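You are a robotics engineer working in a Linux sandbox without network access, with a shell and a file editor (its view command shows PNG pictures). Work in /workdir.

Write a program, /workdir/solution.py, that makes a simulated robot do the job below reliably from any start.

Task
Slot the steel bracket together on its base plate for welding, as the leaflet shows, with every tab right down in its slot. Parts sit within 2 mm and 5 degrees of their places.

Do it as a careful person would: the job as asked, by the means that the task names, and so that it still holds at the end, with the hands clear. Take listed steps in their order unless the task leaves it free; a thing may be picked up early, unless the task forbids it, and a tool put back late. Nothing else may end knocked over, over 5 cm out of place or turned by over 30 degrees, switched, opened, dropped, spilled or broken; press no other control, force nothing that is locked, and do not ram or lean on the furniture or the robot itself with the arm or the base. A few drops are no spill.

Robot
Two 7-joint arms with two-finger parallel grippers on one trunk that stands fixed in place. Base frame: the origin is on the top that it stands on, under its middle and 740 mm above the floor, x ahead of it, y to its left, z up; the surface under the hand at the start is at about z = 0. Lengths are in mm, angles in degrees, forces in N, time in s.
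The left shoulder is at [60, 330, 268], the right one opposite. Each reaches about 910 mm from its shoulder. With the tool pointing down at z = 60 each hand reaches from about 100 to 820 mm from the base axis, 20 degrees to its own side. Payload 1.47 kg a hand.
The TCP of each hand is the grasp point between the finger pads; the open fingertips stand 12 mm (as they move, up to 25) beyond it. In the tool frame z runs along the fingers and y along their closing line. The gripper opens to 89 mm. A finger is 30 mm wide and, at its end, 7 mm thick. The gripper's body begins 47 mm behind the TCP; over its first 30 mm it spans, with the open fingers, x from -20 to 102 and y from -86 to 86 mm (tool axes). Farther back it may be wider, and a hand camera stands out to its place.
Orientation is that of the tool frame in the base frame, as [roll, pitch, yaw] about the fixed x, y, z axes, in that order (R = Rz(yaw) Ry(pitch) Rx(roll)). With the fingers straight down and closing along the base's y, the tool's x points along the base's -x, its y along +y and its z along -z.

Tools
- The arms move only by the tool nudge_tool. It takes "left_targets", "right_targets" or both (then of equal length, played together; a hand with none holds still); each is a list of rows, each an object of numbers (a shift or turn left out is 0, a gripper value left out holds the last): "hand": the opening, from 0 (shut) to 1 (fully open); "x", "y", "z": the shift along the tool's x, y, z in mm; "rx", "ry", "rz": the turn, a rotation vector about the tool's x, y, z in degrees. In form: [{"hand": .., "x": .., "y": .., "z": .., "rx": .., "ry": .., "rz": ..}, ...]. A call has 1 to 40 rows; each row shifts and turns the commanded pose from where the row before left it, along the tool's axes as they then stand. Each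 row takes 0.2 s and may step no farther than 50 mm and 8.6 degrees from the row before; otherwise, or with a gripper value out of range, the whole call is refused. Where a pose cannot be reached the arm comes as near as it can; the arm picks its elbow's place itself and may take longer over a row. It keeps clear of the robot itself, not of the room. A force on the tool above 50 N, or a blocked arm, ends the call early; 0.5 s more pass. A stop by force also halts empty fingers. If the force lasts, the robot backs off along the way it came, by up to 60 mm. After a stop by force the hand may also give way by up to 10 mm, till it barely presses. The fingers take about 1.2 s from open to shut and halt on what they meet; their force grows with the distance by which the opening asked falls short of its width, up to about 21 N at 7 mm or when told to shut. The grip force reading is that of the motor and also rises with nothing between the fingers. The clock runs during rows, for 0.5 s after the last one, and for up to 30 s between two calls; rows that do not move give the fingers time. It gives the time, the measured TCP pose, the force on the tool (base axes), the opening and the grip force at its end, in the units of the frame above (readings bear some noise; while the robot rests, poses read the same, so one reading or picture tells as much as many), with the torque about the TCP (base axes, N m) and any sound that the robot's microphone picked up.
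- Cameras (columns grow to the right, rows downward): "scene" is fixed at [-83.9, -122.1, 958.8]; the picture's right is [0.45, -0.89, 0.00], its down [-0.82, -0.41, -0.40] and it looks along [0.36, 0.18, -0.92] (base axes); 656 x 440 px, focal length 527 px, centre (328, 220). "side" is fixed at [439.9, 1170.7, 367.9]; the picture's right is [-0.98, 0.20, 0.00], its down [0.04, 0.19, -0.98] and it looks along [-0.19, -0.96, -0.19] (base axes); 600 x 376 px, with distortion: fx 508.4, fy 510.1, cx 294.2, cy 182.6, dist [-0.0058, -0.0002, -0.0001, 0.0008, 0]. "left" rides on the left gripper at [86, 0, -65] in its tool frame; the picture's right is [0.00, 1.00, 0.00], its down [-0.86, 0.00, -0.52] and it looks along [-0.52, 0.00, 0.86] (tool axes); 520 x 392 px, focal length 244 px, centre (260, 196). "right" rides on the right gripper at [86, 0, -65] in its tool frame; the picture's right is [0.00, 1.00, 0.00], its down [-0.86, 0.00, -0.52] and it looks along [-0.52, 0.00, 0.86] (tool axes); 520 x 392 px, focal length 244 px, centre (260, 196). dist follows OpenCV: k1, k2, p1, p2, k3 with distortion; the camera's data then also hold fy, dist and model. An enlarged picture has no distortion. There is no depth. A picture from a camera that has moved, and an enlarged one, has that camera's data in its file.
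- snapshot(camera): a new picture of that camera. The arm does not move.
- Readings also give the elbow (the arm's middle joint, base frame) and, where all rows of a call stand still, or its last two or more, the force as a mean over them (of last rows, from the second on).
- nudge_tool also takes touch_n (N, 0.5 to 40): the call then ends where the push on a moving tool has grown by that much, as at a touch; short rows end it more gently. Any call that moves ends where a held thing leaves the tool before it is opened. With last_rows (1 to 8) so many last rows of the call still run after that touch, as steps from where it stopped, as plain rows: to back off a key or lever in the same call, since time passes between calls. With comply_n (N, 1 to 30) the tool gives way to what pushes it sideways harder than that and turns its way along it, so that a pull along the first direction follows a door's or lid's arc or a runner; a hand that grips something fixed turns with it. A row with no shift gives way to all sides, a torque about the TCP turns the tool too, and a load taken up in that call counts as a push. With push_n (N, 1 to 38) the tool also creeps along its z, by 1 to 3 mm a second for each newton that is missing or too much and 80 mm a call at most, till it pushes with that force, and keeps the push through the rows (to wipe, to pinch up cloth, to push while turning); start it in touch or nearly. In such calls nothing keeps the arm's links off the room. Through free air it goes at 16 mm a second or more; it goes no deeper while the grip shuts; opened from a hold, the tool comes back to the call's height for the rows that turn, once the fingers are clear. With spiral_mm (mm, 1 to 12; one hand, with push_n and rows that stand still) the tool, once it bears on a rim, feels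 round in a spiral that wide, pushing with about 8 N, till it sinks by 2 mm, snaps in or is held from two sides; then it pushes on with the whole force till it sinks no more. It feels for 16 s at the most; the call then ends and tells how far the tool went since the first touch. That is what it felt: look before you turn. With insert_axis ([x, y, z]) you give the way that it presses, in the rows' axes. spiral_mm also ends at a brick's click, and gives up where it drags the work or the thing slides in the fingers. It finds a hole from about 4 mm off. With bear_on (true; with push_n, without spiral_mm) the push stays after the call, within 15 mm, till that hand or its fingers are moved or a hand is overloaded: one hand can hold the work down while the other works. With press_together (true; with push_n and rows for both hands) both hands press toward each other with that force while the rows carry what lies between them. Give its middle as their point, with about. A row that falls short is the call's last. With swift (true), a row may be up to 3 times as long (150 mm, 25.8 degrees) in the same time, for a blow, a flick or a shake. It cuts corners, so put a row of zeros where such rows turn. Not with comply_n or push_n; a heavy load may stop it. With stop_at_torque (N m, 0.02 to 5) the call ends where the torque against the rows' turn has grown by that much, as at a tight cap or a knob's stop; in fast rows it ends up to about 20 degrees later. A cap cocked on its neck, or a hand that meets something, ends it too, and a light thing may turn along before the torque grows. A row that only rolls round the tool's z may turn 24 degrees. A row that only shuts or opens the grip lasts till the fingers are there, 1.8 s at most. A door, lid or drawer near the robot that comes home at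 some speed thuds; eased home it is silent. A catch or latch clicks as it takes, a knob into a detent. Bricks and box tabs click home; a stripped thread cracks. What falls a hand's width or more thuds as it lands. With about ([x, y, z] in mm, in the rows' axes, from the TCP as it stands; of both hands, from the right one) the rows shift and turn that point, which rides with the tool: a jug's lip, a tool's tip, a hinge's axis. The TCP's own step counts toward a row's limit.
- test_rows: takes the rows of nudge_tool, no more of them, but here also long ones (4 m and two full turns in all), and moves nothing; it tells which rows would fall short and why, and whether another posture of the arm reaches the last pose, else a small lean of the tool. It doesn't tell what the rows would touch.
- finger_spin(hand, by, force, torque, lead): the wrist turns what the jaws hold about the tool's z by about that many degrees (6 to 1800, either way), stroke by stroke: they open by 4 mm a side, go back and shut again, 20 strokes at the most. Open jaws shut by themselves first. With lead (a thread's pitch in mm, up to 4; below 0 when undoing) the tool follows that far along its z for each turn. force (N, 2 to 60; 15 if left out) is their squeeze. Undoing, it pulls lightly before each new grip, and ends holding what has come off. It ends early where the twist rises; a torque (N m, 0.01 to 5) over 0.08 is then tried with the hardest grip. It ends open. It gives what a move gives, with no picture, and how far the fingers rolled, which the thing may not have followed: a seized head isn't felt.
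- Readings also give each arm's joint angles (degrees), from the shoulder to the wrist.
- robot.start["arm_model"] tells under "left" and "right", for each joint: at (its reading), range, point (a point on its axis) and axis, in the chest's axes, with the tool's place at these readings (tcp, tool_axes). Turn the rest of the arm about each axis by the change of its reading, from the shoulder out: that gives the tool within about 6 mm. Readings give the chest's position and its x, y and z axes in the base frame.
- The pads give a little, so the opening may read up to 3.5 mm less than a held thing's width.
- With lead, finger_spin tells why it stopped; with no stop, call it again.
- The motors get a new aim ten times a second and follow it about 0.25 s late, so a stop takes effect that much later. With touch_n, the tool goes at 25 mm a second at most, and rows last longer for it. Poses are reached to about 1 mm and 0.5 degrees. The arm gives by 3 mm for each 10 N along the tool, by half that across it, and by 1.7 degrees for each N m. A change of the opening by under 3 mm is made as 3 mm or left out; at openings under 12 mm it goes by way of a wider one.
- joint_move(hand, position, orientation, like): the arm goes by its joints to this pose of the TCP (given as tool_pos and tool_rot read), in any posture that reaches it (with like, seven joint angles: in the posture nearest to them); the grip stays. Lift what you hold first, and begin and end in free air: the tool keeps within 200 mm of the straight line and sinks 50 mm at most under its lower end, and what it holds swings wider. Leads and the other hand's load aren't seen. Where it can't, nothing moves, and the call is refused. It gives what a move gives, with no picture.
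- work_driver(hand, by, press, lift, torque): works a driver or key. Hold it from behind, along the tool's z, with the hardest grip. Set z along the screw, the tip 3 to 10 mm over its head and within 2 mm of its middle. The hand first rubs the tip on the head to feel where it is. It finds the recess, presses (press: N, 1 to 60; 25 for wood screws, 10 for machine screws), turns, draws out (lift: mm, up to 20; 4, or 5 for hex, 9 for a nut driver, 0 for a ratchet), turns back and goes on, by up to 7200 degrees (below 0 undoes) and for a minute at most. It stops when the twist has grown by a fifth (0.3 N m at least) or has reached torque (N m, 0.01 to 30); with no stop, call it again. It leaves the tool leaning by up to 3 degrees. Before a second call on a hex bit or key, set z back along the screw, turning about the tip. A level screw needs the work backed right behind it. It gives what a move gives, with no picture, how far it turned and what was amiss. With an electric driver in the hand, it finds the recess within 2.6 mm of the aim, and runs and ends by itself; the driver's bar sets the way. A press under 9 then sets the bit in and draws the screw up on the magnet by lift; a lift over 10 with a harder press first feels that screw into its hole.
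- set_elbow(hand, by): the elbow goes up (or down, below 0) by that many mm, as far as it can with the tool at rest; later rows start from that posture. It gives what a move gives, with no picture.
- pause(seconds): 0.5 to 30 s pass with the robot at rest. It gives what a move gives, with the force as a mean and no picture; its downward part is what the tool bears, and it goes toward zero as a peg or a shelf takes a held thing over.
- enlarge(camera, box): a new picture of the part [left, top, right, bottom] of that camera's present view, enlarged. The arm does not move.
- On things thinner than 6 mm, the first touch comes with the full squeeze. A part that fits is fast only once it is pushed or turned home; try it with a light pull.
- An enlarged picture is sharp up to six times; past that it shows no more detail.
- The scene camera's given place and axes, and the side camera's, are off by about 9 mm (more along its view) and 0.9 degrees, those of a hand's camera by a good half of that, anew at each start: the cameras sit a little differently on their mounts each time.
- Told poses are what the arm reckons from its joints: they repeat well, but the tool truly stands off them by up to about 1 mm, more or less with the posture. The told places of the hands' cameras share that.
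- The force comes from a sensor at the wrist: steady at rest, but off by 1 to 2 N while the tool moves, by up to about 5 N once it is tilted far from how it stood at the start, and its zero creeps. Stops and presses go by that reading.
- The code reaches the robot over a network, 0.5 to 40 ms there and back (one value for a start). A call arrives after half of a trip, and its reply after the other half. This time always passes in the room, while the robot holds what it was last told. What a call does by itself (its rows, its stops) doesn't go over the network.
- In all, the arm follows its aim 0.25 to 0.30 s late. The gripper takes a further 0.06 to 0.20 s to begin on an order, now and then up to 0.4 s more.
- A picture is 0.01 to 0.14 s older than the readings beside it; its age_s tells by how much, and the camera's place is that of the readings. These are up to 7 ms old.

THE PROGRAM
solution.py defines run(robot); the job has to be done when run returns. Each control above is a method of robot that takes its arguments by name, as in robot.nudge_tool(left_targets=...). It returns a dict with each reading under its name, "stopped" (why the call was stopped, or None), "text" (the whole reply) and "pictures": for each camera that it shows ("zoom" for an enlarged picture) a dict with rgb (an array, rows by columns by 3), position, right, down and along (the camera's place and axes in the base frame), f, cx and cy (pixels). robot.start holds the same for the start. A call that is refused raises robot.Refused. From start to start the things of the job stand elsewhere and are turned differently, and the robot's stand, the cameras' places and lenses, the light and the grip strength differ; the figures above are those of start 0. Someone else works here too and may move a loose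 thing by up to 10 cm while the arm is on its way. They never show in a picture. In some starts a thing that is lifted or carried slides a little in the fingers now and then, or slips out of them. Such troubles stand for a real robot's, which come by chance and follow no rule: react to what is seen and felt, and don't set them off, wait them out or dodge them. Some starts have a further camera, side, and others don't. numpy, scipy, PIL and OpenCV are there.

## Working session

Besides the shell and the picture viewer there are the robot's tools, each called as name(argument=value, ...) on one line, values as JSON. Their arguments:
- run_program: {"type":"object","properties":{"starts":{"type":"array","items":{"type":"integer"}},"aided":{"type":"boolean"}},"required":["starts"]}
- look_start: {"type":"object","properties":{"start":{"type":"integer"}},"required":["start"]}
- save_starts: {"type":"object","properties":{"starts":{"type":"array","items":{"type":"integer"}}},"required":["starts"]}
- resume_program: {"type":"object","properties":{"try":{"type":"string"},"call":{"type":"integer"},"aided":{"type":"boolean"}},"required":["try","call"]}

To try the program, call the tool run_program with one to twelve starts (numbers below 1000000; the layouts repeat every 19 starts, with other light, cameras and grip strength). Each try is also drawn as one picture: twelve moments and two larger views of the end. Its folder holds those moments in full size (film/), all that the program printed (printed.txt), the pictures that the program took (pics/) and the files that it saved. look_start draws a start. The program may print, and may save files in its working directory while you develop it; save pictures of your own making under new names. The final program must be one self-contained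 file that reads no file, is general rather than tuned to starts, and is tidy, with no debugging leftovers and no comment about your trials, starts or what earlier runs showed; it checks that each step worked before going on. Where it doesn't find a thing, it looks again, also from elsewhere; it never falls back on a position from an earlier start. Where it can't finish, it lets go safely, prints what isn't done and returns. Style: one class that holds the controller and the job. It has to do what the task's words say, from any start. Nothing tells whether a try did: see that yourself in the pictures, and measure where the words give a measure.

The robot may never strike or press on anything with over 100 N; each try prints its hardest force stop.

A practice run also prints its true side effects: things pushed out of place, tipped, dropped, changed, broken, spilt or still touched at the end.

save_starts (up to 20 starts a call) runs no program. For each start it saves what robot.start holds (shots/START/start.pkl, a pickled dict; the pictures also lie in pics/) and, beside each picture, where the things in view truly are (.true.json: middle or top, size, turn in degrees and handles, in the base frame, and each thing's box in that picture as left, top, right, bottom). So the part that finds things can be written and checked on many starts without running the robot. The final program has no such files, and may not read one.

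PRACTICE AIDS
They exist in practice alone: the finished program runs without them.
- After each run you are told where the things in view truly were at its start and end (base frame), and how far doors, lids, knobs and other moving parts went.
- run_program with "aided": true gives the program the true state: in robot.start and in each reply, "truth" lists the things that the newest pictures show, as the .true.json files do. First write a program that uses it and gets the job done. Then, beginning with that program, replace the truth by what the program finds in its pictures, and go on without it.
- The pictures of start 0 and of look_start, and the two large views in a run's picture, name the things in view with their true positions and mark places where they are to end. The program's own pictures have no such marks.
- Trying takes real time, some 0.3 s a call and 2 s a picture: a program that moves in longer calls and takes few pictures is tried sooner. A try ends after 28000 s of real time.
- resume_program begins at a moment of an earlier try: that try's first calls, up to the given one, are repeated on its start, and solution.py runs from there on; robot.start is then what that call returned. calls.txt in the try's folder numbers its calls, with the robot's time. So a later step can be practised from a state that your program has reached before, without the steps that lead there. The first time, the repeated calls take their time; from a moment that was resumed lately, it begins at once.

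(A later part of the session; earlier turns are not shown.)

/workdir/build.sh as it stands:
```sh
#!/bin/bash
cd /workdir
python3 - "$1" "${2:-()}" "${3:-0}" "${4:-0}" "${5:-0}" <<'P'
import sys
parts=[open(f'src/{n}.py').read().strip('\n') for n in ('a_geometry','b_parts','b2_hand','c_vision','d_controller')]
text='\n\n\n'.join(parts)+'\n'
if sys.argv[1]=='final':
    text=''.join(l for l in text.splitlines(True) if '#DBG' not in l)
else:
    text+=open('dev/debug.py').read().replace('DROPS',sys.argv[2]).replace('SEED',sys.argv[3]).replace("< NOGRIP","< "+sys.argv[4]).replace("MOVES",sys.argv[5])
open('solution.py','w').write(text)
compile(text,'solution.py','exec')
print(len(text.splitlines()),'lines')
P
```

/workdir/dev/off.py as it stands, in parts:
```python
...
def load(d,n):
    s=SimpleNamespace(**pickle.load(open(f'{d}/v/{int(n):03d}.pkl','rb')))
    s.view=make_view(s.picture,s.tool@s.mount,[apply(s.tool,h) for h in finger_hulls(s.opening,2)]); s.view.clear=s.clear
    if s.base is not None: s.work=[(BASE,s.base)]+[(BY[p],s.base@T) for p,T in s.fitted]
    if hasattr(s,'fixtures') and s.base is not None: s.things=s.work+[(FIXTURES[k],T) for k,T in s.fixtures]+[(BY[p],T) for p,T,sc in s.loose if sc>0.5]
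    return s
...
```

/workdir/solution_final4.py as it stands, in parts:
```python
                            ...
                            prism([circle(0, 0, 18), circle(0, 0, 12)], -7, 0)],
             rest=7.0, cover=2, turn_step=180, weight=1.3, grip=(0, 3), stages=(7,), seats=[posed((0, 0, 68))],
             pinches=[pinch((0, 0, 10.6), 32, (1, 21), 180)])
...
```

```bash
cd /workdir && sed -i 's/weight=1.3, grip=(0, 3), stages=(7,)/weight=1.3, grip=(0, 4.5), stages=(7,)/' src/b_parts.py && ./build.sh final && awk 'length>120' solution.py | wc -l; grep -c DBG solution.py; cp solution.py solution_final5.py; rm -rf src_v5; cp -r src src_v5; diff solution_final4.py solution.py | grep -c '^[<>]'
```

```text
1530 lines
0
0
43
```

run_program(starts=[82,83,84,85,86,87,88,89,90,91,92,93])

```text
start 82: the program ran to its end; ended at 800 s after 360 calls; force stops 0; side effects: none; picture: runs/045_start82/film.png
truly, at the start (base frame, mm): slotted base plate middle [238.0, 86.0, 5.0], turned -25.0 degrees; long web middle [310.0, 265.0, 40.0], turned 0.0 degrees; cross rib middle [310.0, 315.0, 44.0], turned 0.0 degrees; end plate middle [310.0, 365.0, 29.0], turned 0.0 degrees; cross rib middle [310.0, -65.0, 44.0], turned 0.0 degrees; end plate middle [310.0, -115.0, 29.0], turned 0.0 degrees; top plate middle [350.0, -200.0, 16.0], turned 0.0 degrees; round boss middle [366.0, -322.0, 15.0], turned -57.0 degrees; leaflet middle [556.0, 71.0, 133.0], turned -81.0 degrees
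truly, at the end (base frame, mm): slotted base plate middle [238.0, 86.0, 5.0], turned -25.0 degrees; long web middle [238.0, 86.0, 35.0], turned -25.0 degrees; cross rib middle [215.0, 97.0, 39.0], turned 64.0 degrees; end plate middle [171.0, 117.0, 24.0], turned 65.0 degrees; cross rib middle [261.0, 76.0, 39.0], turned -116.0 degrees; end plate middle [305.0, 55.0, 24.0], turned -115.0 degrees; top plate middle [238.0, 86.0, 74.0], turned -25.0 degrees; round boss middle [238.0, 87.0, 86.0], turned -51.0 degrees
The bracket is fitted up, every part right down.

start 83: the program ran to its end; ended at 688 s after 311 calls; force stops 0; side effects: none; picture: runs/045_start83/film.png
truly, at the start (base frame, mm): slotted base plate middle [250.0, 108.0, 5.0], turned 123.0 degrees; long web middle [260.0, 265.0, 40.0], turned 0.0 degrees; cross rib middle [260.0, 315.0, 44.0], turned 0.0 degrees; end plate middle [260.0, 365.0, 29.0], turned 0.0 degrees; cross rib middle [260.0, -65.0, 44.0], turned 0.0 degrees; end plate middle [260.0, -115.0, 29.0], turned 0.0 degrees; top plate middle [304.0, -204.0, 16.0], turned 1.0 degrees; round boss middle [248.0, -322.0, 15.0], turned 13.0 degrees; leaflet middle [502.0, 153.0, 133.0], turned -86.0 degrees; parts bin middle [600.0, -370.0, 35.0], turned -87.0 degrees; arc screen middle [780.0, 100.0, 194.0], turned 0.0 degrees
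truly, at the end (base frame, mm): slotted base plate middle [250.0, 108.0, 5.0], turned 123.0 degrees; long web middle [249.0, 108.0, 35.0], turned 123.0 degrees; cross rib middle [236.0, 129.0, 39.0], turned 33.0 degrees; end plate middle [209.0, 170.0, 24.0], turned 32.0 degrees; cross rib middle [263.0, 87.0, 39.0], turned 33.0 degrees; end plate middle [290.0, 46.0, 24.0], turned 33.0 degrees; top plate middle [250.0, 108.0, 74.0], turned -58.0 degrees; round boss middle [250.0, 108.0, 86.0], turned 16.0 degrees; parts bin middle [600.0, -370.0, 35.0], turned -87.0 degrees; leaflet middle [502.0, 153.0, 133.0], turned -86.0 degrees; parts bin middle [600.0, 570.0, 35.0], turned -93.0 degrees
The bracket is fitted up, every part right down.

start 84: the program ran to its end; ended at 928 s after 541 calls; force stops 0; side effects: none; picture: runs/045_start84/film.png
truly, at the start (base frame, mm): slotted base plate middle [213.0, 45.0, 5.0], turned -16.0 degrees; long web middle [260.0, 215.0, 40.0], turned 0.0 degrees; cross rib middle [260.0, 265.0, 44.0], turned 0.0 degrees; end plate middle [260.0, 315.0, 29.0], turned 0.0 degrees; cross rib middle [260.0, -115.0, 44.0], turned 0.0 degrees; end plate middle [260.0, -165.0, 29.0], turned 0.0 degrees; top plate middle [298.0, -245.0, 16.0], turned 0.0 degrees; round boss middle [151.0, -227.0, 15.0], turned 101.0 degrees; leaflet middle [555.0, -40.0, 133.0], turned -89.0 degrees; parts bin middle [600.0, -420.0, 35.0], turned -87.0 degrees; arc screen middle [780.0, 50.0, 194.0], turned 0.0 degrees
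truly, at the end (base frame, mm): slotted base plate middle [213.0, 45.0, 5.0], turned -16.0 degrees; long web middle [213.0, 45.0, 35.0], turned -16.0 degrees; cross rib middle [189.0, 52.0, 39.0], turned 73.0 degrees; end plate middle [142.0, 65.0, 24.0], turned 73.0 degrees; cross rib middle [237.0, 38.0, 39.0], turned -107.0 degrees; end plate middle [284.0, 24.0, 24.0], turned -107.0 degrees; top plate middle [214.0, 45.0, 74.0], turned -17.0 degrees; round boss middle [214.0, 45.0, 86.0], turned 112.0 degrees; parts bin middle [600.0, -420.0, 35.0], turned -87.0 degrees; parts bin middle [600.0, 520.0, 35.0], turned -93.0 degrees
The bracket is fitted up, every part right down.

start 85: the program ran to its end; ended at 884 s after 414 calls; force stops 0; side effects: none; picture: runs/045_start85/film.png
truly, at the start (base frame, mm): slotted base plate middle [245.0, 128.0, 5.0], turned -173.0 degrees; long web middle [310.0, 265.0, 40.0], turned 0.0 degrees; cross rib middle [310.0, 315.0, 44.0], turned 0.0 degrees; end plate middle [310.0, 365.0, 29.0], turned 0.0 degrees; cross rib middle [310.0, -65.0, 44.0], turned 0.0 degrees; end plate middle [310.0, -115.0, 29.0], turned 0.0 degrees; top plate middle [355.0, -202.0, 16.0], turned -4.0 degrees; round boss middle [427.0, 64.0, 15.0], turned 30.0 degrees; leaflet middle [601.0, 102.0, 133.0], turned -94.0 degrees; parts bin middle [650.0, 570.0, 35.0], turned -93.0 degrees; arc screen middle [830.0, 100.0, 194.0], turned 0.0 degrees; parts bin middle [650.0, -370.0, 35.0], turned -87.0 degrees
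truly, at the end (base frame, mm): slotted base plate middle [245.0, 128.0, 5.0], turned -173.0 degrees; long web middle [245.0, 128.0, 35.0], turned 7.0 degrees; cross rib middle [270.0, 130.0, 39.0], turned 97.0 degrees; end plate middle [319.0, 136.0, 24.0], turned 97.0 degrees; cross rib middle [220.0, 125.0, 39.0], turned -83.0 degrees; end plate middle [172.0, 119.0, 24.0], turned -83.0 degrees; top plate middle [245.0, 128.0, 74.0], turned 7.0 degrees; round boss middle [246.0, 127.0, 86.0], turned 37.0 degrees
The bracket is fitted up, every part right down.

start 86: the program ran to its end; ended at 928 s after 456 calls; force stops 0; side effects: none; picture: runs/045_start86/film.png
truly, at the start (base frame, mm): slotted base plate middle [238.0, 83.0, 5.0], turned -83.0 degrees; long web middle [310.0, 265.0, 40.0], turned 0.0 degrees; cross rib middle [310.0, 315.0, 44.0], turned 0.0 degrees; end plate middle [310.0, 365.0, 29.0], turned 0.0 degrees; cross rib middle [310.0, -65.0, 44.0], turned 0.0 degrees; end plate middle [310.0, -115.0, 29.0], turned 0.0 degrees; top plate middle [350.0, -200.0, 16.0], turned 0.0 degrees; round boss middle [167.0, -204.0, 15.0], turned -112.0 degrees; leaflet middle [567.0, 132.0, 133.0], turned -98.0 degrees
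truly, at the end (base frame, mm): slotted base plate middle [238.0, 83.0, 5.0], turned -83.0 degrees; long web middle [238.0, 82.0, 35.0], turned 96.0 degrees; cross rib middle [235.0, 108.0, 39.0], turned 6.0 degrees; end plate middle [230.0, 156.0, 24.0], turned 7.0 degrees; cross rib middle [241.0, 58.0, 39.0], turned 7.0 degrees; end plate middle [247.0, 9.0, 24.0], turned 7.0 degrees; top plate middle [238.0, 83.0, 74.0], turned -84.0 degrees; round boss middle [238.0, 82.0, 86.0], turned 172.0 degrees
The bracket is fitted up, every part right down.

start 87: the program ran to its end; ended at 683 s after 317 calls; force stops 0; side effects: none; picture: runs/045_start87/film.png
truly, at the start (base frame, mm): slotted base plate middle [291.0, 98.0, 5.0], turned -59.0 degrees; long web middle [310.0, 265.0, 40.0], turned 0.0 degrees; cross rib middle [310.0, 315.0, 44.0], turned 0.0 degrees; end plate middle [310.0, 365.0, 29.0], turned 0.0 degrees; cross rib middle [310.0, -65.0, 44.0], turned 0.0 degrees; end plate middle [310.0, -115.0, 29.0], turned 0.0 degrees; top plate middle [345.0, -205.0, 16.0], turned 7.0 degrees; round boss middle [238.0, -144.0, 15.0], turned 150.0 degrees; leaflet middle [613.0, 80.0, 133.0], turned -88.0 degrees; parts bin middle [650.0, -370.0, 35.0], turned -87.0 degrees; arc screen middle [830.0, 100.0, 194.0], turned 0.0 degrees
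truly, at the end (base frame, mm): slotted base plate middle [291.0, 98.0, 5.0], turned -59.0 degrees; long web middle [291.0, 98.0, 35.0], turned 121.0 degrees; cross rib middle [278.0, 119.0, 39.0], turned 31.0 degrees; end plate middle [253.0, 161.0, 24.0], turned 31.0 degrees; cross rib middle [304.0, 77.0, 39.0], turned 31.0 degrees; end plate middle [329.0, 35.0, 24.0], turned 31.0 degrees; top plate middle [291.0, 98.0, 74.0], turned -59.0 degrees; round boss middle [291.0, 98.0, 86.0], turned 106.0 degrees
The bracket is fitted up, every part right down.

start 88: the program ran to its end; ended at 690 s after 323 calls; force stops 0; side effects: none; picture: runs/045_start88/film.png
truly, at the start (base frame, mm): slotted base plate middle [202.0, 57.0, 5.0], turned -134.0 degrees; long web middle [260.0, 215.0, 40.0], turned 0.0 degrees; cross rib middle [260.0, 265.0, 44.0], turned 0.0 degrees; end plate middle [260.0, 315.0, 29.0], turned 0.0 degrees; cross rib middle [260.0, -115.0, 44.0], turned 0.0 degrees; end plate middle [260.0, -165.0, 29.0], turned 0.0 degrees; top plate middle [300.0, -250.0, 16.0], turned 0.0 degrees; round boss middle [379.0, -88.0, 15.0], turned -86.0 degrees; leaflet middle [562.0, 46.0, 133.0], turned -92.0 degrees; parts bin middle [600.0, -420.0, 35.0], turned -87.0 degrees; arc screen middle [780.0, 50.0, 194.0], turned 0.0 degrees
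truly, at the end (base frame, mm): slotted base plate middle [202.0, 57.0, 5.0], turned -134.0 degrees; long web middle [202.0, 57.0, 35.0], turned 46.0 degrees; cross rib middle [220.0, 75.0, 39.0], turned -44.0 degrees; end plate middle [254.0, 109.0, 24.0], turned -44.0 degrees; cross rib middle [184.0, 39.0, 39.0], turned -44.0 degrees; end plate middle [151.0, 4.0, 24.0], turned -45.0 degrees; top plate middle [202.0, 57.0, 74.0], turned 45.0 degrees; round boss middle [202.0, 58.0, 86.0], turned -100.0 degrees; parts bin middle [600.0, -420.0, 35.0], turned -87.0 degrees; parts bin middle [600.0, 520.0, 35.0], turned -93.0 degrees
The bracket is fitted up, every part right down.

start 89: the program ran to its end; ended at 783 s after 420 calls; force stops 0; side effects: none; picture: runs/045_start89/film.png
truly, at the start (base frame, mm): slotted base plate middle [260.0, 79.0, 5.0], turned -56.0 degrees; long web middle [260.0, 215.0, 40.0], turned 0.0 degrees; cross rib middle [260.0, 265.0, 44.0], turned 0.0 degrees; end plate middle [260.0, 315.0, 29.0], turned 0.0 degrees; cross rib middle [260.0, -115.0, 44.0], turned 0.0 degrees; end plate middle [260.0, -165.0, 29.0], turned 0.0 degrees; top plate middle [300.0, -250.0, 16.0], turned 0.0 degrees; round boss middle [136.0, -180.0, 15.0], turned -166.0 degrees; leaflet middle [533.0, 9.0, 133.0], turned -89.0 degrees; arc screen middle [780.0, 50.0, 194.0], turned 0.0 degrees; parts bin middle [600.0, 520.0, 35.0], turned -93.0 degrees
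truly, at the end (base frame, mm): slotted base plate middle [260.0, 79.0, 5.0], turned -56.0 degrees; long web middle [260.0, 79.0, 35.0], turned 124.0 degrees; cross rib middle [246.0, 100.0, 39.0], turned 34.0 degrees; end plate middle [219.0, 140.0, 24.0], turned 34.0 degrees; cross rib middle [274.0, 58.0, 39.0], turned 34.0 degrees; end plate middle [302.0, 18.0, 24.0], turned 34.0 degrees; top plate middle [260.0, 79.0, 74.0], turned -56.0 degrees; round boss middle [260.0, 78.0, 86.0], turned -96.0 degrees; parts bin middle [600.0, -420.0, 35.0], turned -87.0 degrees; parts bin middle [600.0, 520.0, 35.0], turned -93.0 degrees
The bracket is fitted up, every part right down.

start 90: the program ran to its end; ended at 771 s after 354 calls; force stops 0; side effects: none; picture: runs/045_start90/film.png
truly, at the start (base frame, mm): slotted base plate middle [224.0, 46.0, 5.0], turned 66.0 degrees; long web middle [260.0, 215.0, 40.0], turned 0.0 degrees; cross rib middle [260.0, 265.0, 44.0], turned 0.0 degrees; end plate middle [260.0, 315.0, 29.0], turned 0.0 degrees; cross rib middle [260.0, -115.0, 44.0], turned 0.0 degrees; end plate middle [260.0, -165.0, 29.0], turned 0.0 degrees; top plate middle [300.0, -250.0, 16.0], turned 0.0 degrees; round boss middle [420.0, -303.0, 15.0], turned 11.0 degrees; leaflet middle [520.0, 34.0, 133.0], turned -100.0 degrees; parts bin middle [600.0, -420.0, 35.0], turned -87.0 degrees; arc screen middle [780.0, 50.0, 194.0], turned 0.0 degrees; parts bin middle [600.0, 520.0, 35.0], turned -93.0 degrees
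truly, at the end (base frame, mm): slotted base plate middle [224.0, 46.0, 5.0], turned 66.0 degrees; long web middle [224.0, 46.0, 35.0], turned 66.0 degrees; cross rib middle [234.0, 69.0, 39.0], turned -24.0 degrees; end plate middle [254.0, 113.0, 24.0], turned -24.0 degrees; cross rib middle [213.0, 23.0, 39.0], turned -24.0 degrees; end plate middle [194.0, -21.0, 24.0], turned -25.0 degrees; top plate middle [224.0, 46.0, 74.0], turned -115.0 degrees; round boss middle [224.0, 47.0, 86.0], turned 18.0 degrees; parts bin middle [600.0, -420.0, 35.0], turned -87.0 degrees; parts bin middle [600.0, 520.0, 35.0], turned -93.0 degrees
The bracket is fitted up, every part right down.

start 91: the program ran to its end; ended at 695 s after 326 calls; force stops 0; side effects: none; picture: runs/045_start91/film.png
truly, at the start (base frame, mm): slotted base plate middle [250.0, 88.0, 5.0], turned -33.0 degrees; long web middle [260.0, 215.0, 40.0], turned 0.0 degrees; cross rib middle [260.0, 265.0, 44.0], turned 0.0 degrees; end plate middle [260.0, 315.0, 29.0], turned 0.0 degrees; cross rib middle [260.0, -115.0, 44.0], turned 0.0 degrees; end plate middle [260.0, -165.0, 29.0], turned 0.0 degrees; top plate middle [300.0, -250.0, 16.0], turned 0.0 degrees; round boss middle [218.0, -203.0, 15.0], turned 96.0 degrees; leaflet middle [521.0, 95.0, 133.0], turned -97.0 degrees; arc screen middle [780.0, 50.0, 194.0], turned 0.0 degrees; parts bin middle [600.0, 520.0, 35.0], turned -93.0 degrees
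truly, at the end (base frame, mm): slotted base plate middle [250.0, 88.0, 5.0], turned -33.0 degrees; long web middle [250.0, 88.0, 35.0], turned -33.0 degrees; cross rib middle [229.0, 102.0, 39.0], turned 57.0 degrees; end plate middle [189.0, 128.0, 24.0], turned 57.0 degrees; cross rib middle [271.0, 74.0, 39.0], turned -124.0 degrees; end plate middle [312.0, 48.0, 24.0], turned -124.0 degrees; top plate middle [250.0, 88.0, 74.0], turned -34.0 degrees; round boss middle [250.0, 89.0, 86.0], turned 154.0 degrees; parts bin middle [600.0, -420.0, 35.0], turned -87.0 degrees; parts bin middle [600.0, 520.0, 35.0], turned -93.0 degrees
The bracket is fitted up, every part right down.

start 92: the program ran to its end; ended at 753 s after 354 calls; force stops 0; side effects: none; picture: runs/045_start92/film.png
truly, at the start (base frame, mm): slotted base plate middle [276.0, 18.0, 5.0], turned -12.0 degrees; long web middle [260.0, 215.0, 40.0], turned 0.0 degrees; cross rib middle [260.0, 265.0, 44.0], turned 0.0 degrees; end plate middle [260.0, 315.0, 29.0], turned 0.0 degrees; cross rib middle [260.0, -115.0, 44.0], turned 0.0 degrees; end plate middle [260.0, -165.0, 29.0], turned 0.0 degrees; top plate middle [300.0, -250.0, 16.0], turned 0.0 degrees; round boss middle [266.0, -317.0, 15.0], turned -165.0 degrees; leaflet middle [544.0, 115.0, 133.0], turned -85.0 degrees; parts bin middle [600.0, -420.0, 35.0], turned -87.0 degrees; arc screen middle [780.0, 50.0, 194.0], turned 0.0 degrees
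truly, at the end (base frame, mm): slotted base plate middle [276.0, 18.0, 5.0], turned -12.0 degrees; long web middle [276.0, 18.0, 35.0], turned -12.0 degrees; cross rib middle [252.0, 24.0, 39.0], turned 78.0 degrees; end plate middle [204.0, 33.0, 24.0], turned 78.0 degrees; cross rib middle [300.0, 13.0, 39.0], turned -102.0 degrees; end plate middle [348.0, 3.0, 24.0], turned -102.0 degrees; top plate middle [276.0, 19.0, 74.0], turned -12.0 degrees; round boss middle [276.0, 19.0, 86.0], turned -163.0 degrees; parts bin middle [600.0, -420.0, 35.0], turned -87.0 degrees; parts bin middle [600.0, 520.0, 35.0], turned -93.0 degrees
The bracket is fitted up, every part right down.

start 93: the program ran to its end; ended at 1482 s after 706 calls; force stops 0; side effects: none; picture: runs/045_start93/film.png
truly, at the start (base frame, mm): slotted base plate middle [318.0, 97.0, 5.0], turned 127.0 degrees; long web middle [310.0, 265.0, 40.0], turned 0.0 degrees; cross rib middle [310.0, 315.0, 44.0], turned 0.0 degrees; end plate middle [310.0, 365.0, 29.0], turned 0.0 degrees; cross rib middle [310.0, -65.0, 44.0], turned 0.0 degrees; end plate middle [310.0, -115.0, 29.0], turned 0.0 degrees; top plate middle [350.0, -200.0, 16.0], turned 0.0 degrees; round boss middle [160.0, -202.0, 15.0], turned -31.0 degrees; leaflet middle [586.0, 225.0, 133.0], turned -102.0 degrees; parts bin middle [650.0, -370.0, 35.0], turned -87.0 degrees; parts bin middle [650.0, 570.0, 35.0], turned -93.0 degrees
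truly, at the end (base frame, mm): slotted base plate middle [318.0, 97.0, 5.0], turned 127.0 degrees; long web middle [317.0, 97.0, 35.0], turned -53.0 degrees; cross rib middle [302.0, 117.0, 39.0], turned 37.0 degrees; end plate middle [273.0, 156.0, 24.0], turned 37.0 degrees; cross rib middle [333.0, 77.0, 39.0], turned 37.0 degrees; end plate middle [363.0, 38.0, 24.0], turned 37.0 degrees; top plate middle [318.0, 97.0, 74.0], turned -53.0 degrees; round boss middle [318.0, 97.0, 86.0], turned 24.0 degrees; leaflet middle [586.0, 225.0, 133.0], turned -102.0 degrees
The bracket is fitted up, every part right down.
```

```bash
cd /workdir; grep -n pause runs/045_start*/calls.txt; python3 - <<'P'
import json,glob,re
# where each hand camera was at each enlarged picture taken low down (a grip or a seat)
for r in (93,):
    out=[]
    for p in sorted(glob.glob(f'runs/045_start{r}/pics/*_zoom.json')):
        j=json.load(open(p)); x,y,z=j['position']
        if z<150: out.append(f"{p.split('/')[-1][:3]}:({x:.0f},{y:.0f},{z:.0f})")
    print(r,' '.join(out))
P
```

```text
runs/045_start82/calls.txt:140:140 331.8 s pause
runs/045_start85/calls.txt:171:171 387.6 s pause
runs/045_start86/calls.txt:331:331 624.2 s pause
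runs/045_start89/calls.txt:320:320 620.8 s pause
runs/045_start90/calls.txt:250:250 538.2 s pause
runs/045_start92/calls.txt:181:181 391.1 s pause
runs/045_start93/calls.txt:225:225 492.4 s pause
runs/045_start93/calls.txt:258:258 577.3 s pause
runs/045_start93/calls.txt:451:451 938.1 s pause
runs/045_start93/calls.txt:546:546 1151.1 s pause
93 064:(224,264,137) 079:(267,166,144) 108:(246,-66,133) 139:(281,39,141) 163:(248,316,132) 192:(253,79,139) 217:(245,-115,118) 254:(247,365,116) 290:(242,365,116) 325:(265,365,116) 337:(224,118,124) 362:(263,-201,90) 443:(134,-106,78) 587:(175,-313,99) 718:(128,-108,76)
```

View /workdir/runs/045_start93/film.png

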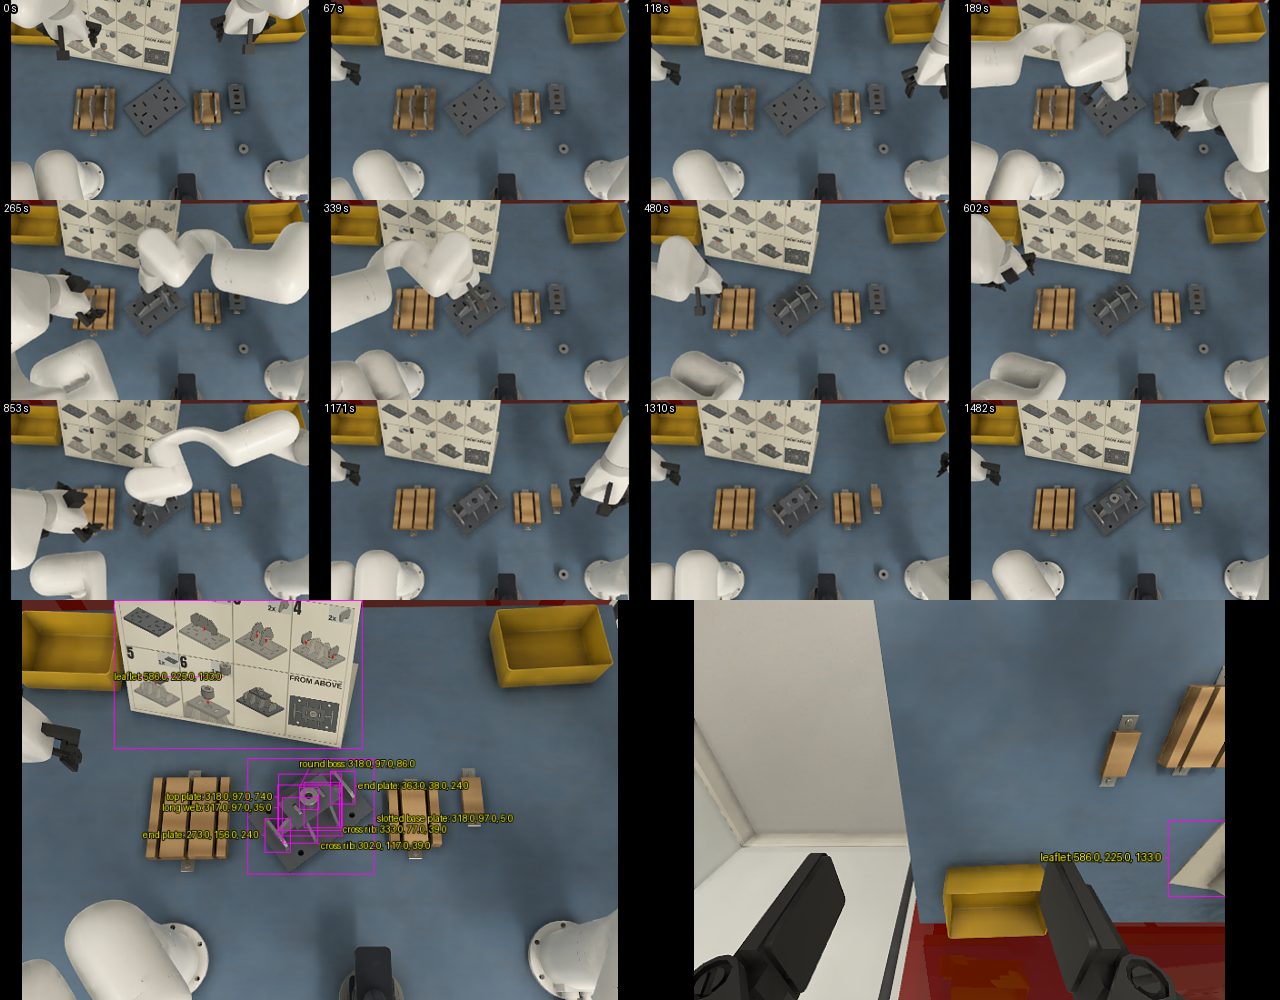

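run_program(starts=[94,95,96,97,98,99,100,101,102,103,104,105])

```text
start 94: the program ran to its end; ended at 687 s after 312 calls; force stops 0; side effects: none; picture: runs/046_start94/film.png
truly, at the start (base frame, mm): slotted base plate middle [224.0, 32.0, 5.0], turned 148.0 degrees; long web middle [260.0, 215.0, 40.0], turned 0.0 degrees; cross rib middle [260.0, 265.0, 44.0], turned 0.0 degrees; end plate middle [260.0, 315.0, 29.0], turned 0.0 degrees; cross rib middle [260.0, -115.0, 44.0], turned 0.0 degrees; end plate middle [260.0, -165.0, 29.0], turned 0.0 degrees; top plate middle [300.0, -250.0, 16.0], turned 0.0 degrees; round boss middle [434.0, -122.0, 15.0], turned 9.0 degrees; leaflet middle [514.0, 134.0, 133.0], turned -93.0 degrees; arc screen middle [780.0, 50.0, 194.0], turned 0.0 degrees; parts bin middle [600.0, -420.0, 35.0], turned -87.0 degrees
truly, at the end (base frame, mm): slotted base plate middle [224.0, 32.0, 5.0], turned 149.0 degrees; long web middle [224.0, 32.0, 35.0], turned -31.0 degrees; cross rib middle [202.0, 45.0, 39.0], turned 59.0 degrees; end plate middle [161.0, 71.0, 24.0], turned 58.0 degrees; cross rib middle [245.0, 19.0, 39.0], turned -121.0 degrees; end plate middle [287.0, -6.0, 24.0], turned -122.0 degrees; top plate middle [224.0, 32.0, 74.0], turned -31.0 degrees; round boss middle [224.0, 32.0, 86.0], turned -52.0 degrees; parts bin middle [600.0, -420.0, 35.0], turned -87.0 degrees; parts bin middle [600.0, 520.0, 35.0], turned -93.0 degrees; leaflet middle [514.0, 134.0, 133.0], turned -93.0 degrees
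The bracket is fitted up, every part right down.

start 95: the program ran to its end; ended at 670 s after 351 calls; force stops 0; side effects: none; picture: runs/046_start95/film.png
truly, at the start (base frame, mm): slotted base plate middle [199.0, 29.0, 5.0], turned 83.0 degrees; long web middle [260.0, 215.0, 40.0], turned 0.0 degrees; cross rib middle [260.0, 265.0, 44.0], turned 0.0 degrees; end plate middle [260.0, 315.0, 29.0], turned 0.0 degrees; cross rib middle [260.0, -115.0, 44.0], turned 0.0 degrees; end plate middle [260.0, -165.0, 29.0], turned 0.0 degrees; top plate middle [300.0, -247.0, 16.0], turned -6.0 degrees; round boss middle [87.0, -220.0, 15.0], turned 50.0 degrees; leaflet middle [548.0, 167.0, 133.0], turned -88.0 degrees; arc screen middle [780.0, 50.0, 194.0], turned 0.0 degrees
truly, at the end (base frame, mm): slotted base plate middle [199.0, 29.0, 5.0], turned 83.0 degrees; long web middle [199.0, 29.0, 35.0], turned 83.0 degrees; cross rib middle [203.0, 53.0, 39.0], turned -7.0 degrees; end plate middle [209.0, 101.0, 24.0], turned -7.0 degrees; cross rib middle [196.0, 4.0, 39.0], turned -7.0 degrees; end plate middle [190.0, -45.0, 24.0], turned -8.0 degrees; top plate middle [200.0, 29.0, 74.0], turned -98.0 degrees; round boss middle [199.0, 29.0, 86.0], turned 116.0 degrees; parts bin middle [600.0, -420.0, 35.0], turned -87.0 degrees; parts bin middle [600.0, 520.0, 35.0], turned -93.0 degrees; leaflet middle [548.0, 167.0, 133.0], turned -88.0 degrees
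The bracket is fitted up, every part right down.

start 96: the program ran to its end; ended at 678 s after 321 calls; force stops 0; side effects: none; picture: runs/046_start96/film.png
truly, at the start (base frame, mm): slotted base plate middle [240.0, 79.0, 5.0], turned 162.0 degrees; long web middle [310.0, 265.0, 40.0], turned 0.0 degrees; cross rib middle [310.0, 315.0, 44.0], turned 0.0 degrees; end plate middle [310.0, 365.0, 29.0], turned 0.0 degrees; cross rib middle [310.0, -65.0, 44.0], turned 0.0 degrees; end plate middle [310.0, -115.0, 29.0], turned 0.0 degrees; top plate middle [350.0, -200.0, 16.0], turned 0.0 degrees; round boss middle [431.0, 118.0, 15.0], turned 106.0 degrees; leaflet middle [584.0, 86.0, 133.0], turned -91.0 degrees; parts bin middle [650.0, -370.0, 35.0], turned -87.0 degrees
truly, at the end (base frame, mm): slotted base plate middle [240.0, 79.0, 5.0], turned 162.0 degrees; long web middle [240.0, 79.0, 35.0], turned -18.0 degrees; cross rib middle [216.0, 87.0, 39.0], turned 72.0 degrees; end plate middle [170.0, 102.0, 24.0], turned 71.0 degrees; cross rib middle [264.0, 72.0, 39.0], turned -108.0 degrees; end plate middle [310.0, 57.0, 24.0], turned -108.0 degrees; top plate middle [240.0, 79.0, 74.0], turned -18.0 degrees; round boss middle [240.0, 79.0, 86.0], turned 103.0 degrees
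The bracket is fitted up, every part right down.

start 97: the program ran to its end; ended at 707 s after 337 calls; force stops 0; side effects: none; picture: runs/046_start97/film.png
truly, at the start (base frame, mm): slotted base plate middle [284.0, 95.0, 5.0], turned -91.0 degrees; long web middle [310.0, 265.0, 40.0], turned 0.0 degrees; cross rib middle [310.0, 315.0, 44.0], turned 0.0 degrees; end plate middle [310.0, 365.0, 29.0], turned 0.0 degrees; cross rib middle [310.0, -65.0, 44.0], turned 0.0 degrees; end plate middle [310.0, -115.0, 29.0], turned 0.0 degrees; top plate middle [357.0, -196.0, 16.0], turned -1.0 degrees; round boss middle [121.0, 74.0, 15.0], turned 91.0 degrees; leaflet middle [589.0, 35.0, 133.0], turned -87.0 degrees; parts bin middle [650.0, -370.0, 35.0], turned -87.0 degrees; arc screen middle [830.0, 100.0, 194.0], turned 0.0 degrees
truly, at the end (base frame, mm): slotted base plate middle [284.0, 95.0, 5.0], turned -91.0 degrees; long web middle [284.0, 95.0, 35.0], turned 89.0 degrees; cross rib middle [284.0, 120.0, 39.0], turned -1.0 degrees; end plate middle [285.0, 168.0, 24.0], turned -1.0 degrees; cross rib middle [284.0, 70.0, 39.0], turned -1.0 degrees; end plate middle [283.0, 21.0, 24.0], turned 0.0 degrees; top plate middle [284.0, 95.0, 74.0], turned -91.0 degrees; round boss middle [284.0, 94.0, 86.0], turned 14.0 degrees
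The bracket is fitted up, every part right down.

start 98: the program ran to its end; ended at 881 s after 447 calls; force stops 0; side effects: none; picture: runs/046_start98/film.png
truly, at the start (base frame, mm): slotted base plate middle [310.0, 112.0, 5.0], turned 124.0 degrees; long web middle [310.0, 265.0, 40.0], turned 0.0 degrees; cross rib middle [310.0, 315.0, 44.0], turned 0.0 degrees; end plate middle [310.0, 365.0, 29.0], turned 0.0 degrees; cross rib middle [310.0, -65.0, 44.0], turned 0.0 degrees; end plate middle [310.0, -115.0, 29.0], turned 0.0 degrees; top plate middle [359.0, -201.0, 16.0], turned -1.0 degrees; round boss middle [159.0, -216.0, 15.0], turned -166.0 degrees; leaflet middle [577.0, 41.0, 133.0], turned -83.0 degrees; parts bin middle [650.0, -370.0, 35.0], turned -87.0 degrees; arc screen middle [830.0, 100.0, 194.0], turned 0.0 degrees
truly, at the end (base frame, mm): slotted base plate middle [310.0, 112.0, 5.0], turned 124.0 degrees; long web middle [310.0, 112.0, 35.0], turned 124.0 degrees; cross rib middle [324.0, 91.0, 39.0], turned 34.0 degrees; end plate middle [268.0, 173.0, 24.0], turned 34.0 degrees; cross rib middle [296.0, 133.0, 39.0], turned 34.0 degrees; end plate middle [352.0, 51.0, 24.0], turned 34.0 degrees; top plate middle [310.0, 113.0, 74.0], turned -56.0 degrees; round boss middle [310.0, 113.0, 86.0], turned -115.0 degrees
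The bracket is fitted up, every part right down.

start 99: the program ran to its end; ended at 684 s after 318 calls; force stops 0; side effects: none; picture: runs/046_start99/film.png
truly, at the start (base frame, mm): slotted base plate middle [280.0, -40.0, 5.0], turned -166.0 degrees; long web middle [210.0, 165.0, 40.0], turned 0.0 degrees; cross rib middle [210.0, 215.0, 44.0], turned 0.0 degrees; end plate middle [210.0, 265.0, 29.0], turned 0.0 degrees; cross rib middle [210.0, -165.0, 44.0], turned 0.0 degrees; end plate middle [210.0, -215.0, 29.0], turned 0.0 degrees; top plate middle [250.0, -300.0, 16.0], turned 0.0 degrees; round boss middle [111.0, -124.0, 15.0], turned 147.0 degrees; leaflet middle [512.0, 17.0, 133.0], turned -88.0 degrees; arc screen middle [730.0, 0.0, 194.0], turned 0.0 degrees; parts bin middle [550.0, -470.0, 35.0], turned -87.0 degrees
truly, at the end (base frame, mm): slotted base plate middle [279.0, -40.0, 5.0], turned -165.0 degrees; long web middle [279.0, -40.0, 35.0], turned 15.0 degrees; cross rib middle [303.0, -34.0, 39.0], turned 105.0 degrees; end plate middle [351.0, -22.0, 24.0], turned 105.0 degrees; cross rib middle [255.0, -47.0, 39.0], turned -75.0 degrees; end plate middle [207.0, -59.0, 24.0], turned -75.0 degrees; top plate middle [279.0, -40.0, 74.0], turned 15.0 degrees; round boss middle [279.0, -40.0, 86.0], turned -137.0 degrees; parts bin middle [550.0, -470.0, 35.0], turned -87.0 degrees; parts bin middle [550.0, 470.0, 35.0], turned -93.0 degrees
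The bracket is fitted up, every part right down.

start 100: the program ran to its end; ended at 698 s after 355 calls; force stops 0; side effects: none; picture: runs/046_start100/film.png
truly, at the start (base frame, mm): slotted base plate middle [353.0, 116.0, 5.0], turned -101.0 degrees; long web middle [310.0, 265.0, 40.0], turned 0.0 degrees; cross rib middle [310.0, 315.0, 44.0], turned 0.0 degrees; end plate middle [310.0, 365.0, 29.0], turned 0.0 degrees; cross rib middle [310.0, -65.0, 44.0], turned 0.0 degrees; end plate middle [310.0, -115.0, 29.0], turned 0.0 degrees; top plate middle [350.0, -204.0, 16.0], turned 0.0 degrees; round boss middle [99.0, -185.0, 15.0], turned 159.0 degrees; leaflet middle [581.0, 95.0, 133.0], turned -93.0 degrees
truly, at the end (base frame, mm): slotted base plate middle [353.0, 116.0, 5.0], turned -101.0 degrees; long web middle [353.0, 116.0, 35.0], turned 79.0 degrees; cross rib middle [358.0, 140.0, 39.0], turned -12.0 degrees; end plate middle [368.0, 188.0, 24.0], turned -11.0 degrees; cross rib middle [348.0, 91.0, 39.0], turned -11.0 degrees; end plate middle [339.0, 44.0, 24.0], turned -11.0 degrees; top plate middle [353.0, 116.0, 74.0], turned -101.0 degrees; round boss middle [353.0, 116.0, 86.0], turned -106.0 degrees
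The bracket is fitted up, every part right down.

start 101: the program ran to its end; ended at 724 s after 325 calls; force stops 0; side effects: none; picture: runs/046_start101/film.png
truly, at the start (base frame, mm): slotted base plate middle [238.0, 86.0, 5.0], turned -25.0 degrees; long web middle [310.0, 265.0, 40.0], turned 0.0 degrees; cross rib middle [310.0, 315.0, 44.0], turned 0.0 degrees; end plate middle [310.0, 365.0, 29.0], turned 0.0 degrees; cross rib middle [310.0, -65.0, 44.0], turned 0.0 degrees; end plate middle [310.0, -115.0, 29.0], turned 0.0 degrees; top plate middle [350.0, -200.0, 16.0], turned 0.0 degrees; round boss middle [366.0, -322.0, 15.0], turned -57.0 degrees; leaflet middle [556.0, 71.0, 133.0], turned -81.0 degrees
truly, at the end (base frame, mm): slotted base plate middle [238.0, 86.0, 5.0], turned -25.0 degrees; long web middle [238.0, 87.0, 35.0], turned -25.0 degrees; cross rib middle [215.0, 97.0, 39.0], turned 65.0 degrees; end plate middle [171.0, 118.0, 24.0], turned 64.0 degrees; cross rib middle [261.0, 76.0, 39.0], turned -115.0 degrees; end plate middle [305.0, 55.0, 24.0], turned -116.0 degrees; top plate middle [238.0, 87.0, 74.0], turned -25.0 degrees; round boss middle [238.0, 87.0, 86.0], turned -53.0 degrees
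The bracket is fitted up, every part right down.

start 102: the program ran to its end; ended at 863 s after 406 calls; force stops 0; side effects: none; picture: runs/046_start102/film.png
truly, at the start (base frame, mm): slotted base plate middle [250.0, 108.0, 5.0], turned 123.0 degrees; long web middle [260.0, 265.0, 40.0], turned 0.0 degrees; cross rib middle [260.0, 315.0, 44.0], turned 0.0 degrees; end plate middle [260.0, 365.0, 29.0], turned 0.0 degrees; cross rib middle [260.0, -65.0, 44.0], turned 0.0 degrees; end plate middle [260.0, -115.0, 29.0], turned 0.0 degrees; top plate middle [304.0, -204.0, 16.0], turned 1.0 degrees; round boss middle [248.0, -322.0, 15.0], turned 13.0 degrees; leaflet middle [502.0, 153.0, 133.0], turned -86.0 degrees
truly, at the end (base frame, mm): slotted base plate middle [249.0, 108.0, 5.0], turned 123.0 degrees; long web middle [249.0, 109.0, 35.0], turned 123.0 degrees; cross rib middle [236.0, 130.0, 39.0], turned 32.0 degrees; end plate middle [209.0, 170.0, 24.0], turned 33.0 degrees; cross rib middle [263.0, 87.0, 39.0], turned 33.0 degrees; end plate middle [289.0, 46.0, 24.0], turned 33.0 degrees; top plate middle [249.0, 109.0, 74.0], turned -58.0 degrees; round boss middle [250.0, 109.0, 86.0], turned 16.0 degrees; leaflet middle [502.0, 153.0, 133.0], turned -86.0 degrees; parts bin middle [600.0, -370.0, 35.0], turned -87.0 degrees; parts bin middle [600.0, 570.0, 35.0], turned -93.0 degrees
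The bracket is fitted up, every part right down.

start 103: the program ran to its end; ended at 707 s after 374 calls; force stops 0; side effects: none; picture: runs/046_start103/film.png
truly, at the start (base frame, mm): slotted base plate middle [213.0, 45.0, 5.0], turned -16.0 degrees; long web middle [260.0, 215.0, 40.0], turned 0.0 degrees; cross rib middle [260.0, 265.0, 44.0], turned 0.0 degrees; end plate middle [260.0, 315.0, 29.0], turned 0.0 degrees; cross rib middle [260.0, -115.0, 44.0], turned 0.0 degrees; end plate middle [260.0, -165.0, 29.0], turned 0.0 degrees; top plate middle [298.0, -245.0, 16.0], turned 0.0 degrees; round boss middle [151.0, -227.0, 15.0], turned 101.0 degrees; leaflet middle [555.0, -40.0, 133.0], turned -89.0 degrees; arc screen middle [780.0, 50.0, 194.0], turned 0.0 degrees
truly, at the end (base frame, mm): slotted base plate middle [213.0, 45.0, 5.0], turned -16.0 degrees; long web middle [213.0, 45.0, 35.0], turned -16.0 degrees; cross rib middle [189.0, 52.0, 39.0], turned 73.0 degrees; end plate middle [142.0, 65.0, 24.0], turned 73.0 degrees; cross rib middle [238.0, 38.0, 39.0], turned -106.0 degrees; end plate middle [284.0, 24.0, 24.0], turned -106.0 degrees; top plate middle [214.0, 45.0, 74.0], turned -16.0 degrees; round boss middle [214.0, 45.0, 86.0], turned 161.0 degrees; parts bin middle [600.0, -420.0, 35.0], turned -87.0 degrees; parts bin middle [600.0, 520.0, 35.0], turned -93.0 degrees
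The bracket is fitted up, every part right down.

start 104: the program ran to its end; ended at 772 s after 358 calls; force stops 0; side effects: none; picture: runs/046_start104/film.png
truly, at the start (base frame, mm): slotted base plate middle [245.0, 128.0, 5.0], turned -173.0 degrees; long web middle [310.0, 265.0, 40.0], turned 0.0 degrees; cross rib middle [310.0, 315.0, 44.0], turned 0.0 degrees; end plate middle [310.0, 365.0, 29.0], turned 0.0 degrees; cross rib middle [310.0, -65.0, 44.0], turned 0.0 degrees; end plate middle [310.0, -115.0, 29.0], turned 0.0 degrees; top plate middle [355.0, -202.0, 16.0], turned -4.0 degrees; round boss middle [427.0, 64.0, 15.0], turned 30.0 degrees; leaflet middle [601.0, 102.0, 133.0], turned -94.0 degrees; arc screen middle [830.0, 100.0, 194.0], turned 0.0 degrees; parts bin middle [650.0, -370.0, 35.0], turned -87.0 degrees
truly, at the end (base frame, mm): slotted base plate middle [245.0, 128.0, 5.0], turned -173.0 degrees; long web middle [246.0, 128.0, 35.0], turned 7.0 degrees; cross rib middle [270.0, 131.0, 39.0], turned 97.0 degrees; end plate middle [319.0, 136.0, 24.0], turned 97.0 degrees; cross rib middle [221.0, 125.0, 39.0], turned -83.0 degrees; end plate middle [172.0, 119.0, 24.0], turned -83.0 degrees; top plate middle [246.0, 127.0, 74.0], turned 7.0 degrees; round boss middle [246.0, 127.0, 86.0], turned 35.0 degrees
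The bracket is fitted up, every part right down.

start 105: the program ran to its end; ended at 762 s after 400 calls; force stops 0; side effects: none; picture: runs/046_start105/film.png
truly, at the start (base frame, mm): slotted base plate middle [238.0, 83.0, 5.0], turned -83.0 degrees; long web middle [310.0, 265.0, 40.0], turned 0.0 degrees; cross rib middle [310.0, 315.0, 44.0], turned 0.0 degrees; end plate middle [310.0, 365.0, 29.0], turned 0.0 degrees; cross rib middle [310.0, -65.0, 44.0], turned 0.0 degrees; end plate middle [310.0, -115.0, 29.0], turned 0.0 degrees; top plate middle [350.0, -200.0, 16.0], turned 0.0 degrees; round boss middle [167.0, -204.0, 15.0], turned -112.0 degrees; leaflet middle [567.0, 132.0, 133.0], turned -98.0 degrees; parts bin middle [650.0, -370.0, 35.0], turned -87.0 degrees; arc screen middle [830.0, 100.0, 194.0], turned 0.0 degrees
truly, at the end (base frame, mm): slotted base plate middle [238.0, 83.0, 5.0], turned -83.0 degrees; long web middle [238.0, 83.0, 35.0], turned 96.0 degrees; cross rib middle [235.0, 108.0, 39.0], turned 6.0 degrees; end plate middle [230.0, 156.0, 24.0], turned 7.0 degrees; cross rib middle [241.0, 58.0, 39.0], turned 7.0 degrees; end plate middle [247.0, 10.0, 24.0], turned 6.0 degrees; top plate middle [238.0, 83.0, 74.0], turned -84.0 degrees; round boss middle [238.0, 84.0, 86.0], turned -62.0 degrees
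The bracket is fitted up, every part right down.
```

```bash
cd /workdir; cmp solution.py runs/046_start105/solution.py && cmp solution.py runs/045_start82/solution.py && echo same; echo "slip-outs per try:"; grep -c pause runs/04[56]_start*/calls.txt | grep -v ':0' | sed -e 's/runs.*_start//' -e 's/.calls.txt//' | tr '\n' ' '; echo; grep -n "^class \|^import \|^from " solution.py; grep -n -i "open(\|pickle\|truth\|debug\|DBG\|\.load(\|trial\|sabotage\|self\.log" solution.py; grep -n "#" solution.py | grep -v -- "-----" | cut -c1-120; grep -n "print(" solution.py; head -14 solution.py; python3 -m pyflakes solution.py 2>&1 | head -5
```

```text
same
slip-outs per try:
82:1 85:1 86:1 89:1 90:1 92:1 93:4 102:2 105:1 98:2 
7:from contextlib import suppress
8:from functools import lru_cache
9:from heapq import heappop, heappush
10:from itertools import combinations, count, islice, product
11:from operator import itemgetter
12:from types import SimpleNamespace
14:import cv2
15:import numpy as np
16:from scipy.ndimage import gaussian_filter1d, maximum_filter
17:from scipy.optimize import least_squares
18:from scipy.spatial import ConvexHull
19:from scipy.spatial.transform import Rotation
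749:class BracketFitter:
203:# A part's origin is the middle of the face that it stands on when fitted; the base plate's is on its top.
204:# rest: height of the origin where the part is kept; cover: level of the part up to which it is hidden there;
205:# grip: usual place along the part and height of the fingertips; stages: heights over the seat at which it meets
206:# the work, from the first on; seats: in the base plate's frame; pinches: the pairs of opposite faces that fingers
207:# can close on, the usual pair first.
1507:            print(f"The {hand.name} hand is not clear:", trouble)
1522:            print("Stopped:", trouble)
1526:        print("Not done: " + ", ".join(undone) if undone else "The bracket is fitted up, every part right down.")
"""Fits up the steel bracket on its base plate: long web, cross ribs, end plates, top plate, round boss.

Every part is found by fitting its edge model to pictures of the hand cameras, which are first calibrated on
the base plate. A held part is lined up with its slots in one picture that shows both, and eased down by touch.
Lengths are in mm, angles in degrees, forces in N; poses are 4 x 4 matrices.
"""
from contextlib import suppress
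from functools import lru_cache
from heapq import heappop, heappush
from itertools import combinations, count, islice, product
from operator import itemgetter
from types import SimpleNamespace

import cv2
python3.13: No module named pyflakes
```

View /workdir/runs/046_start102/film.png

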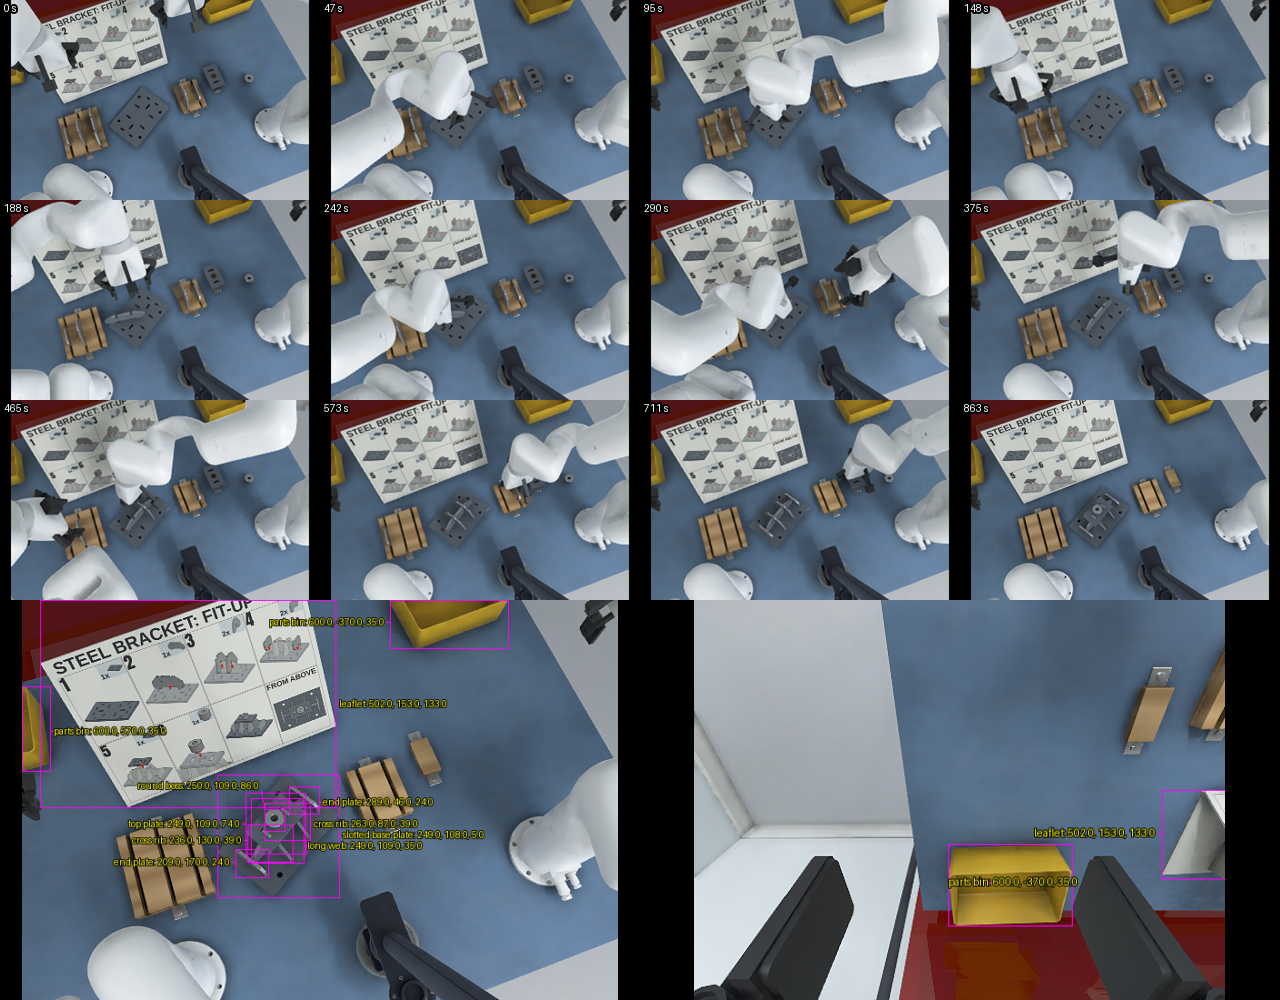

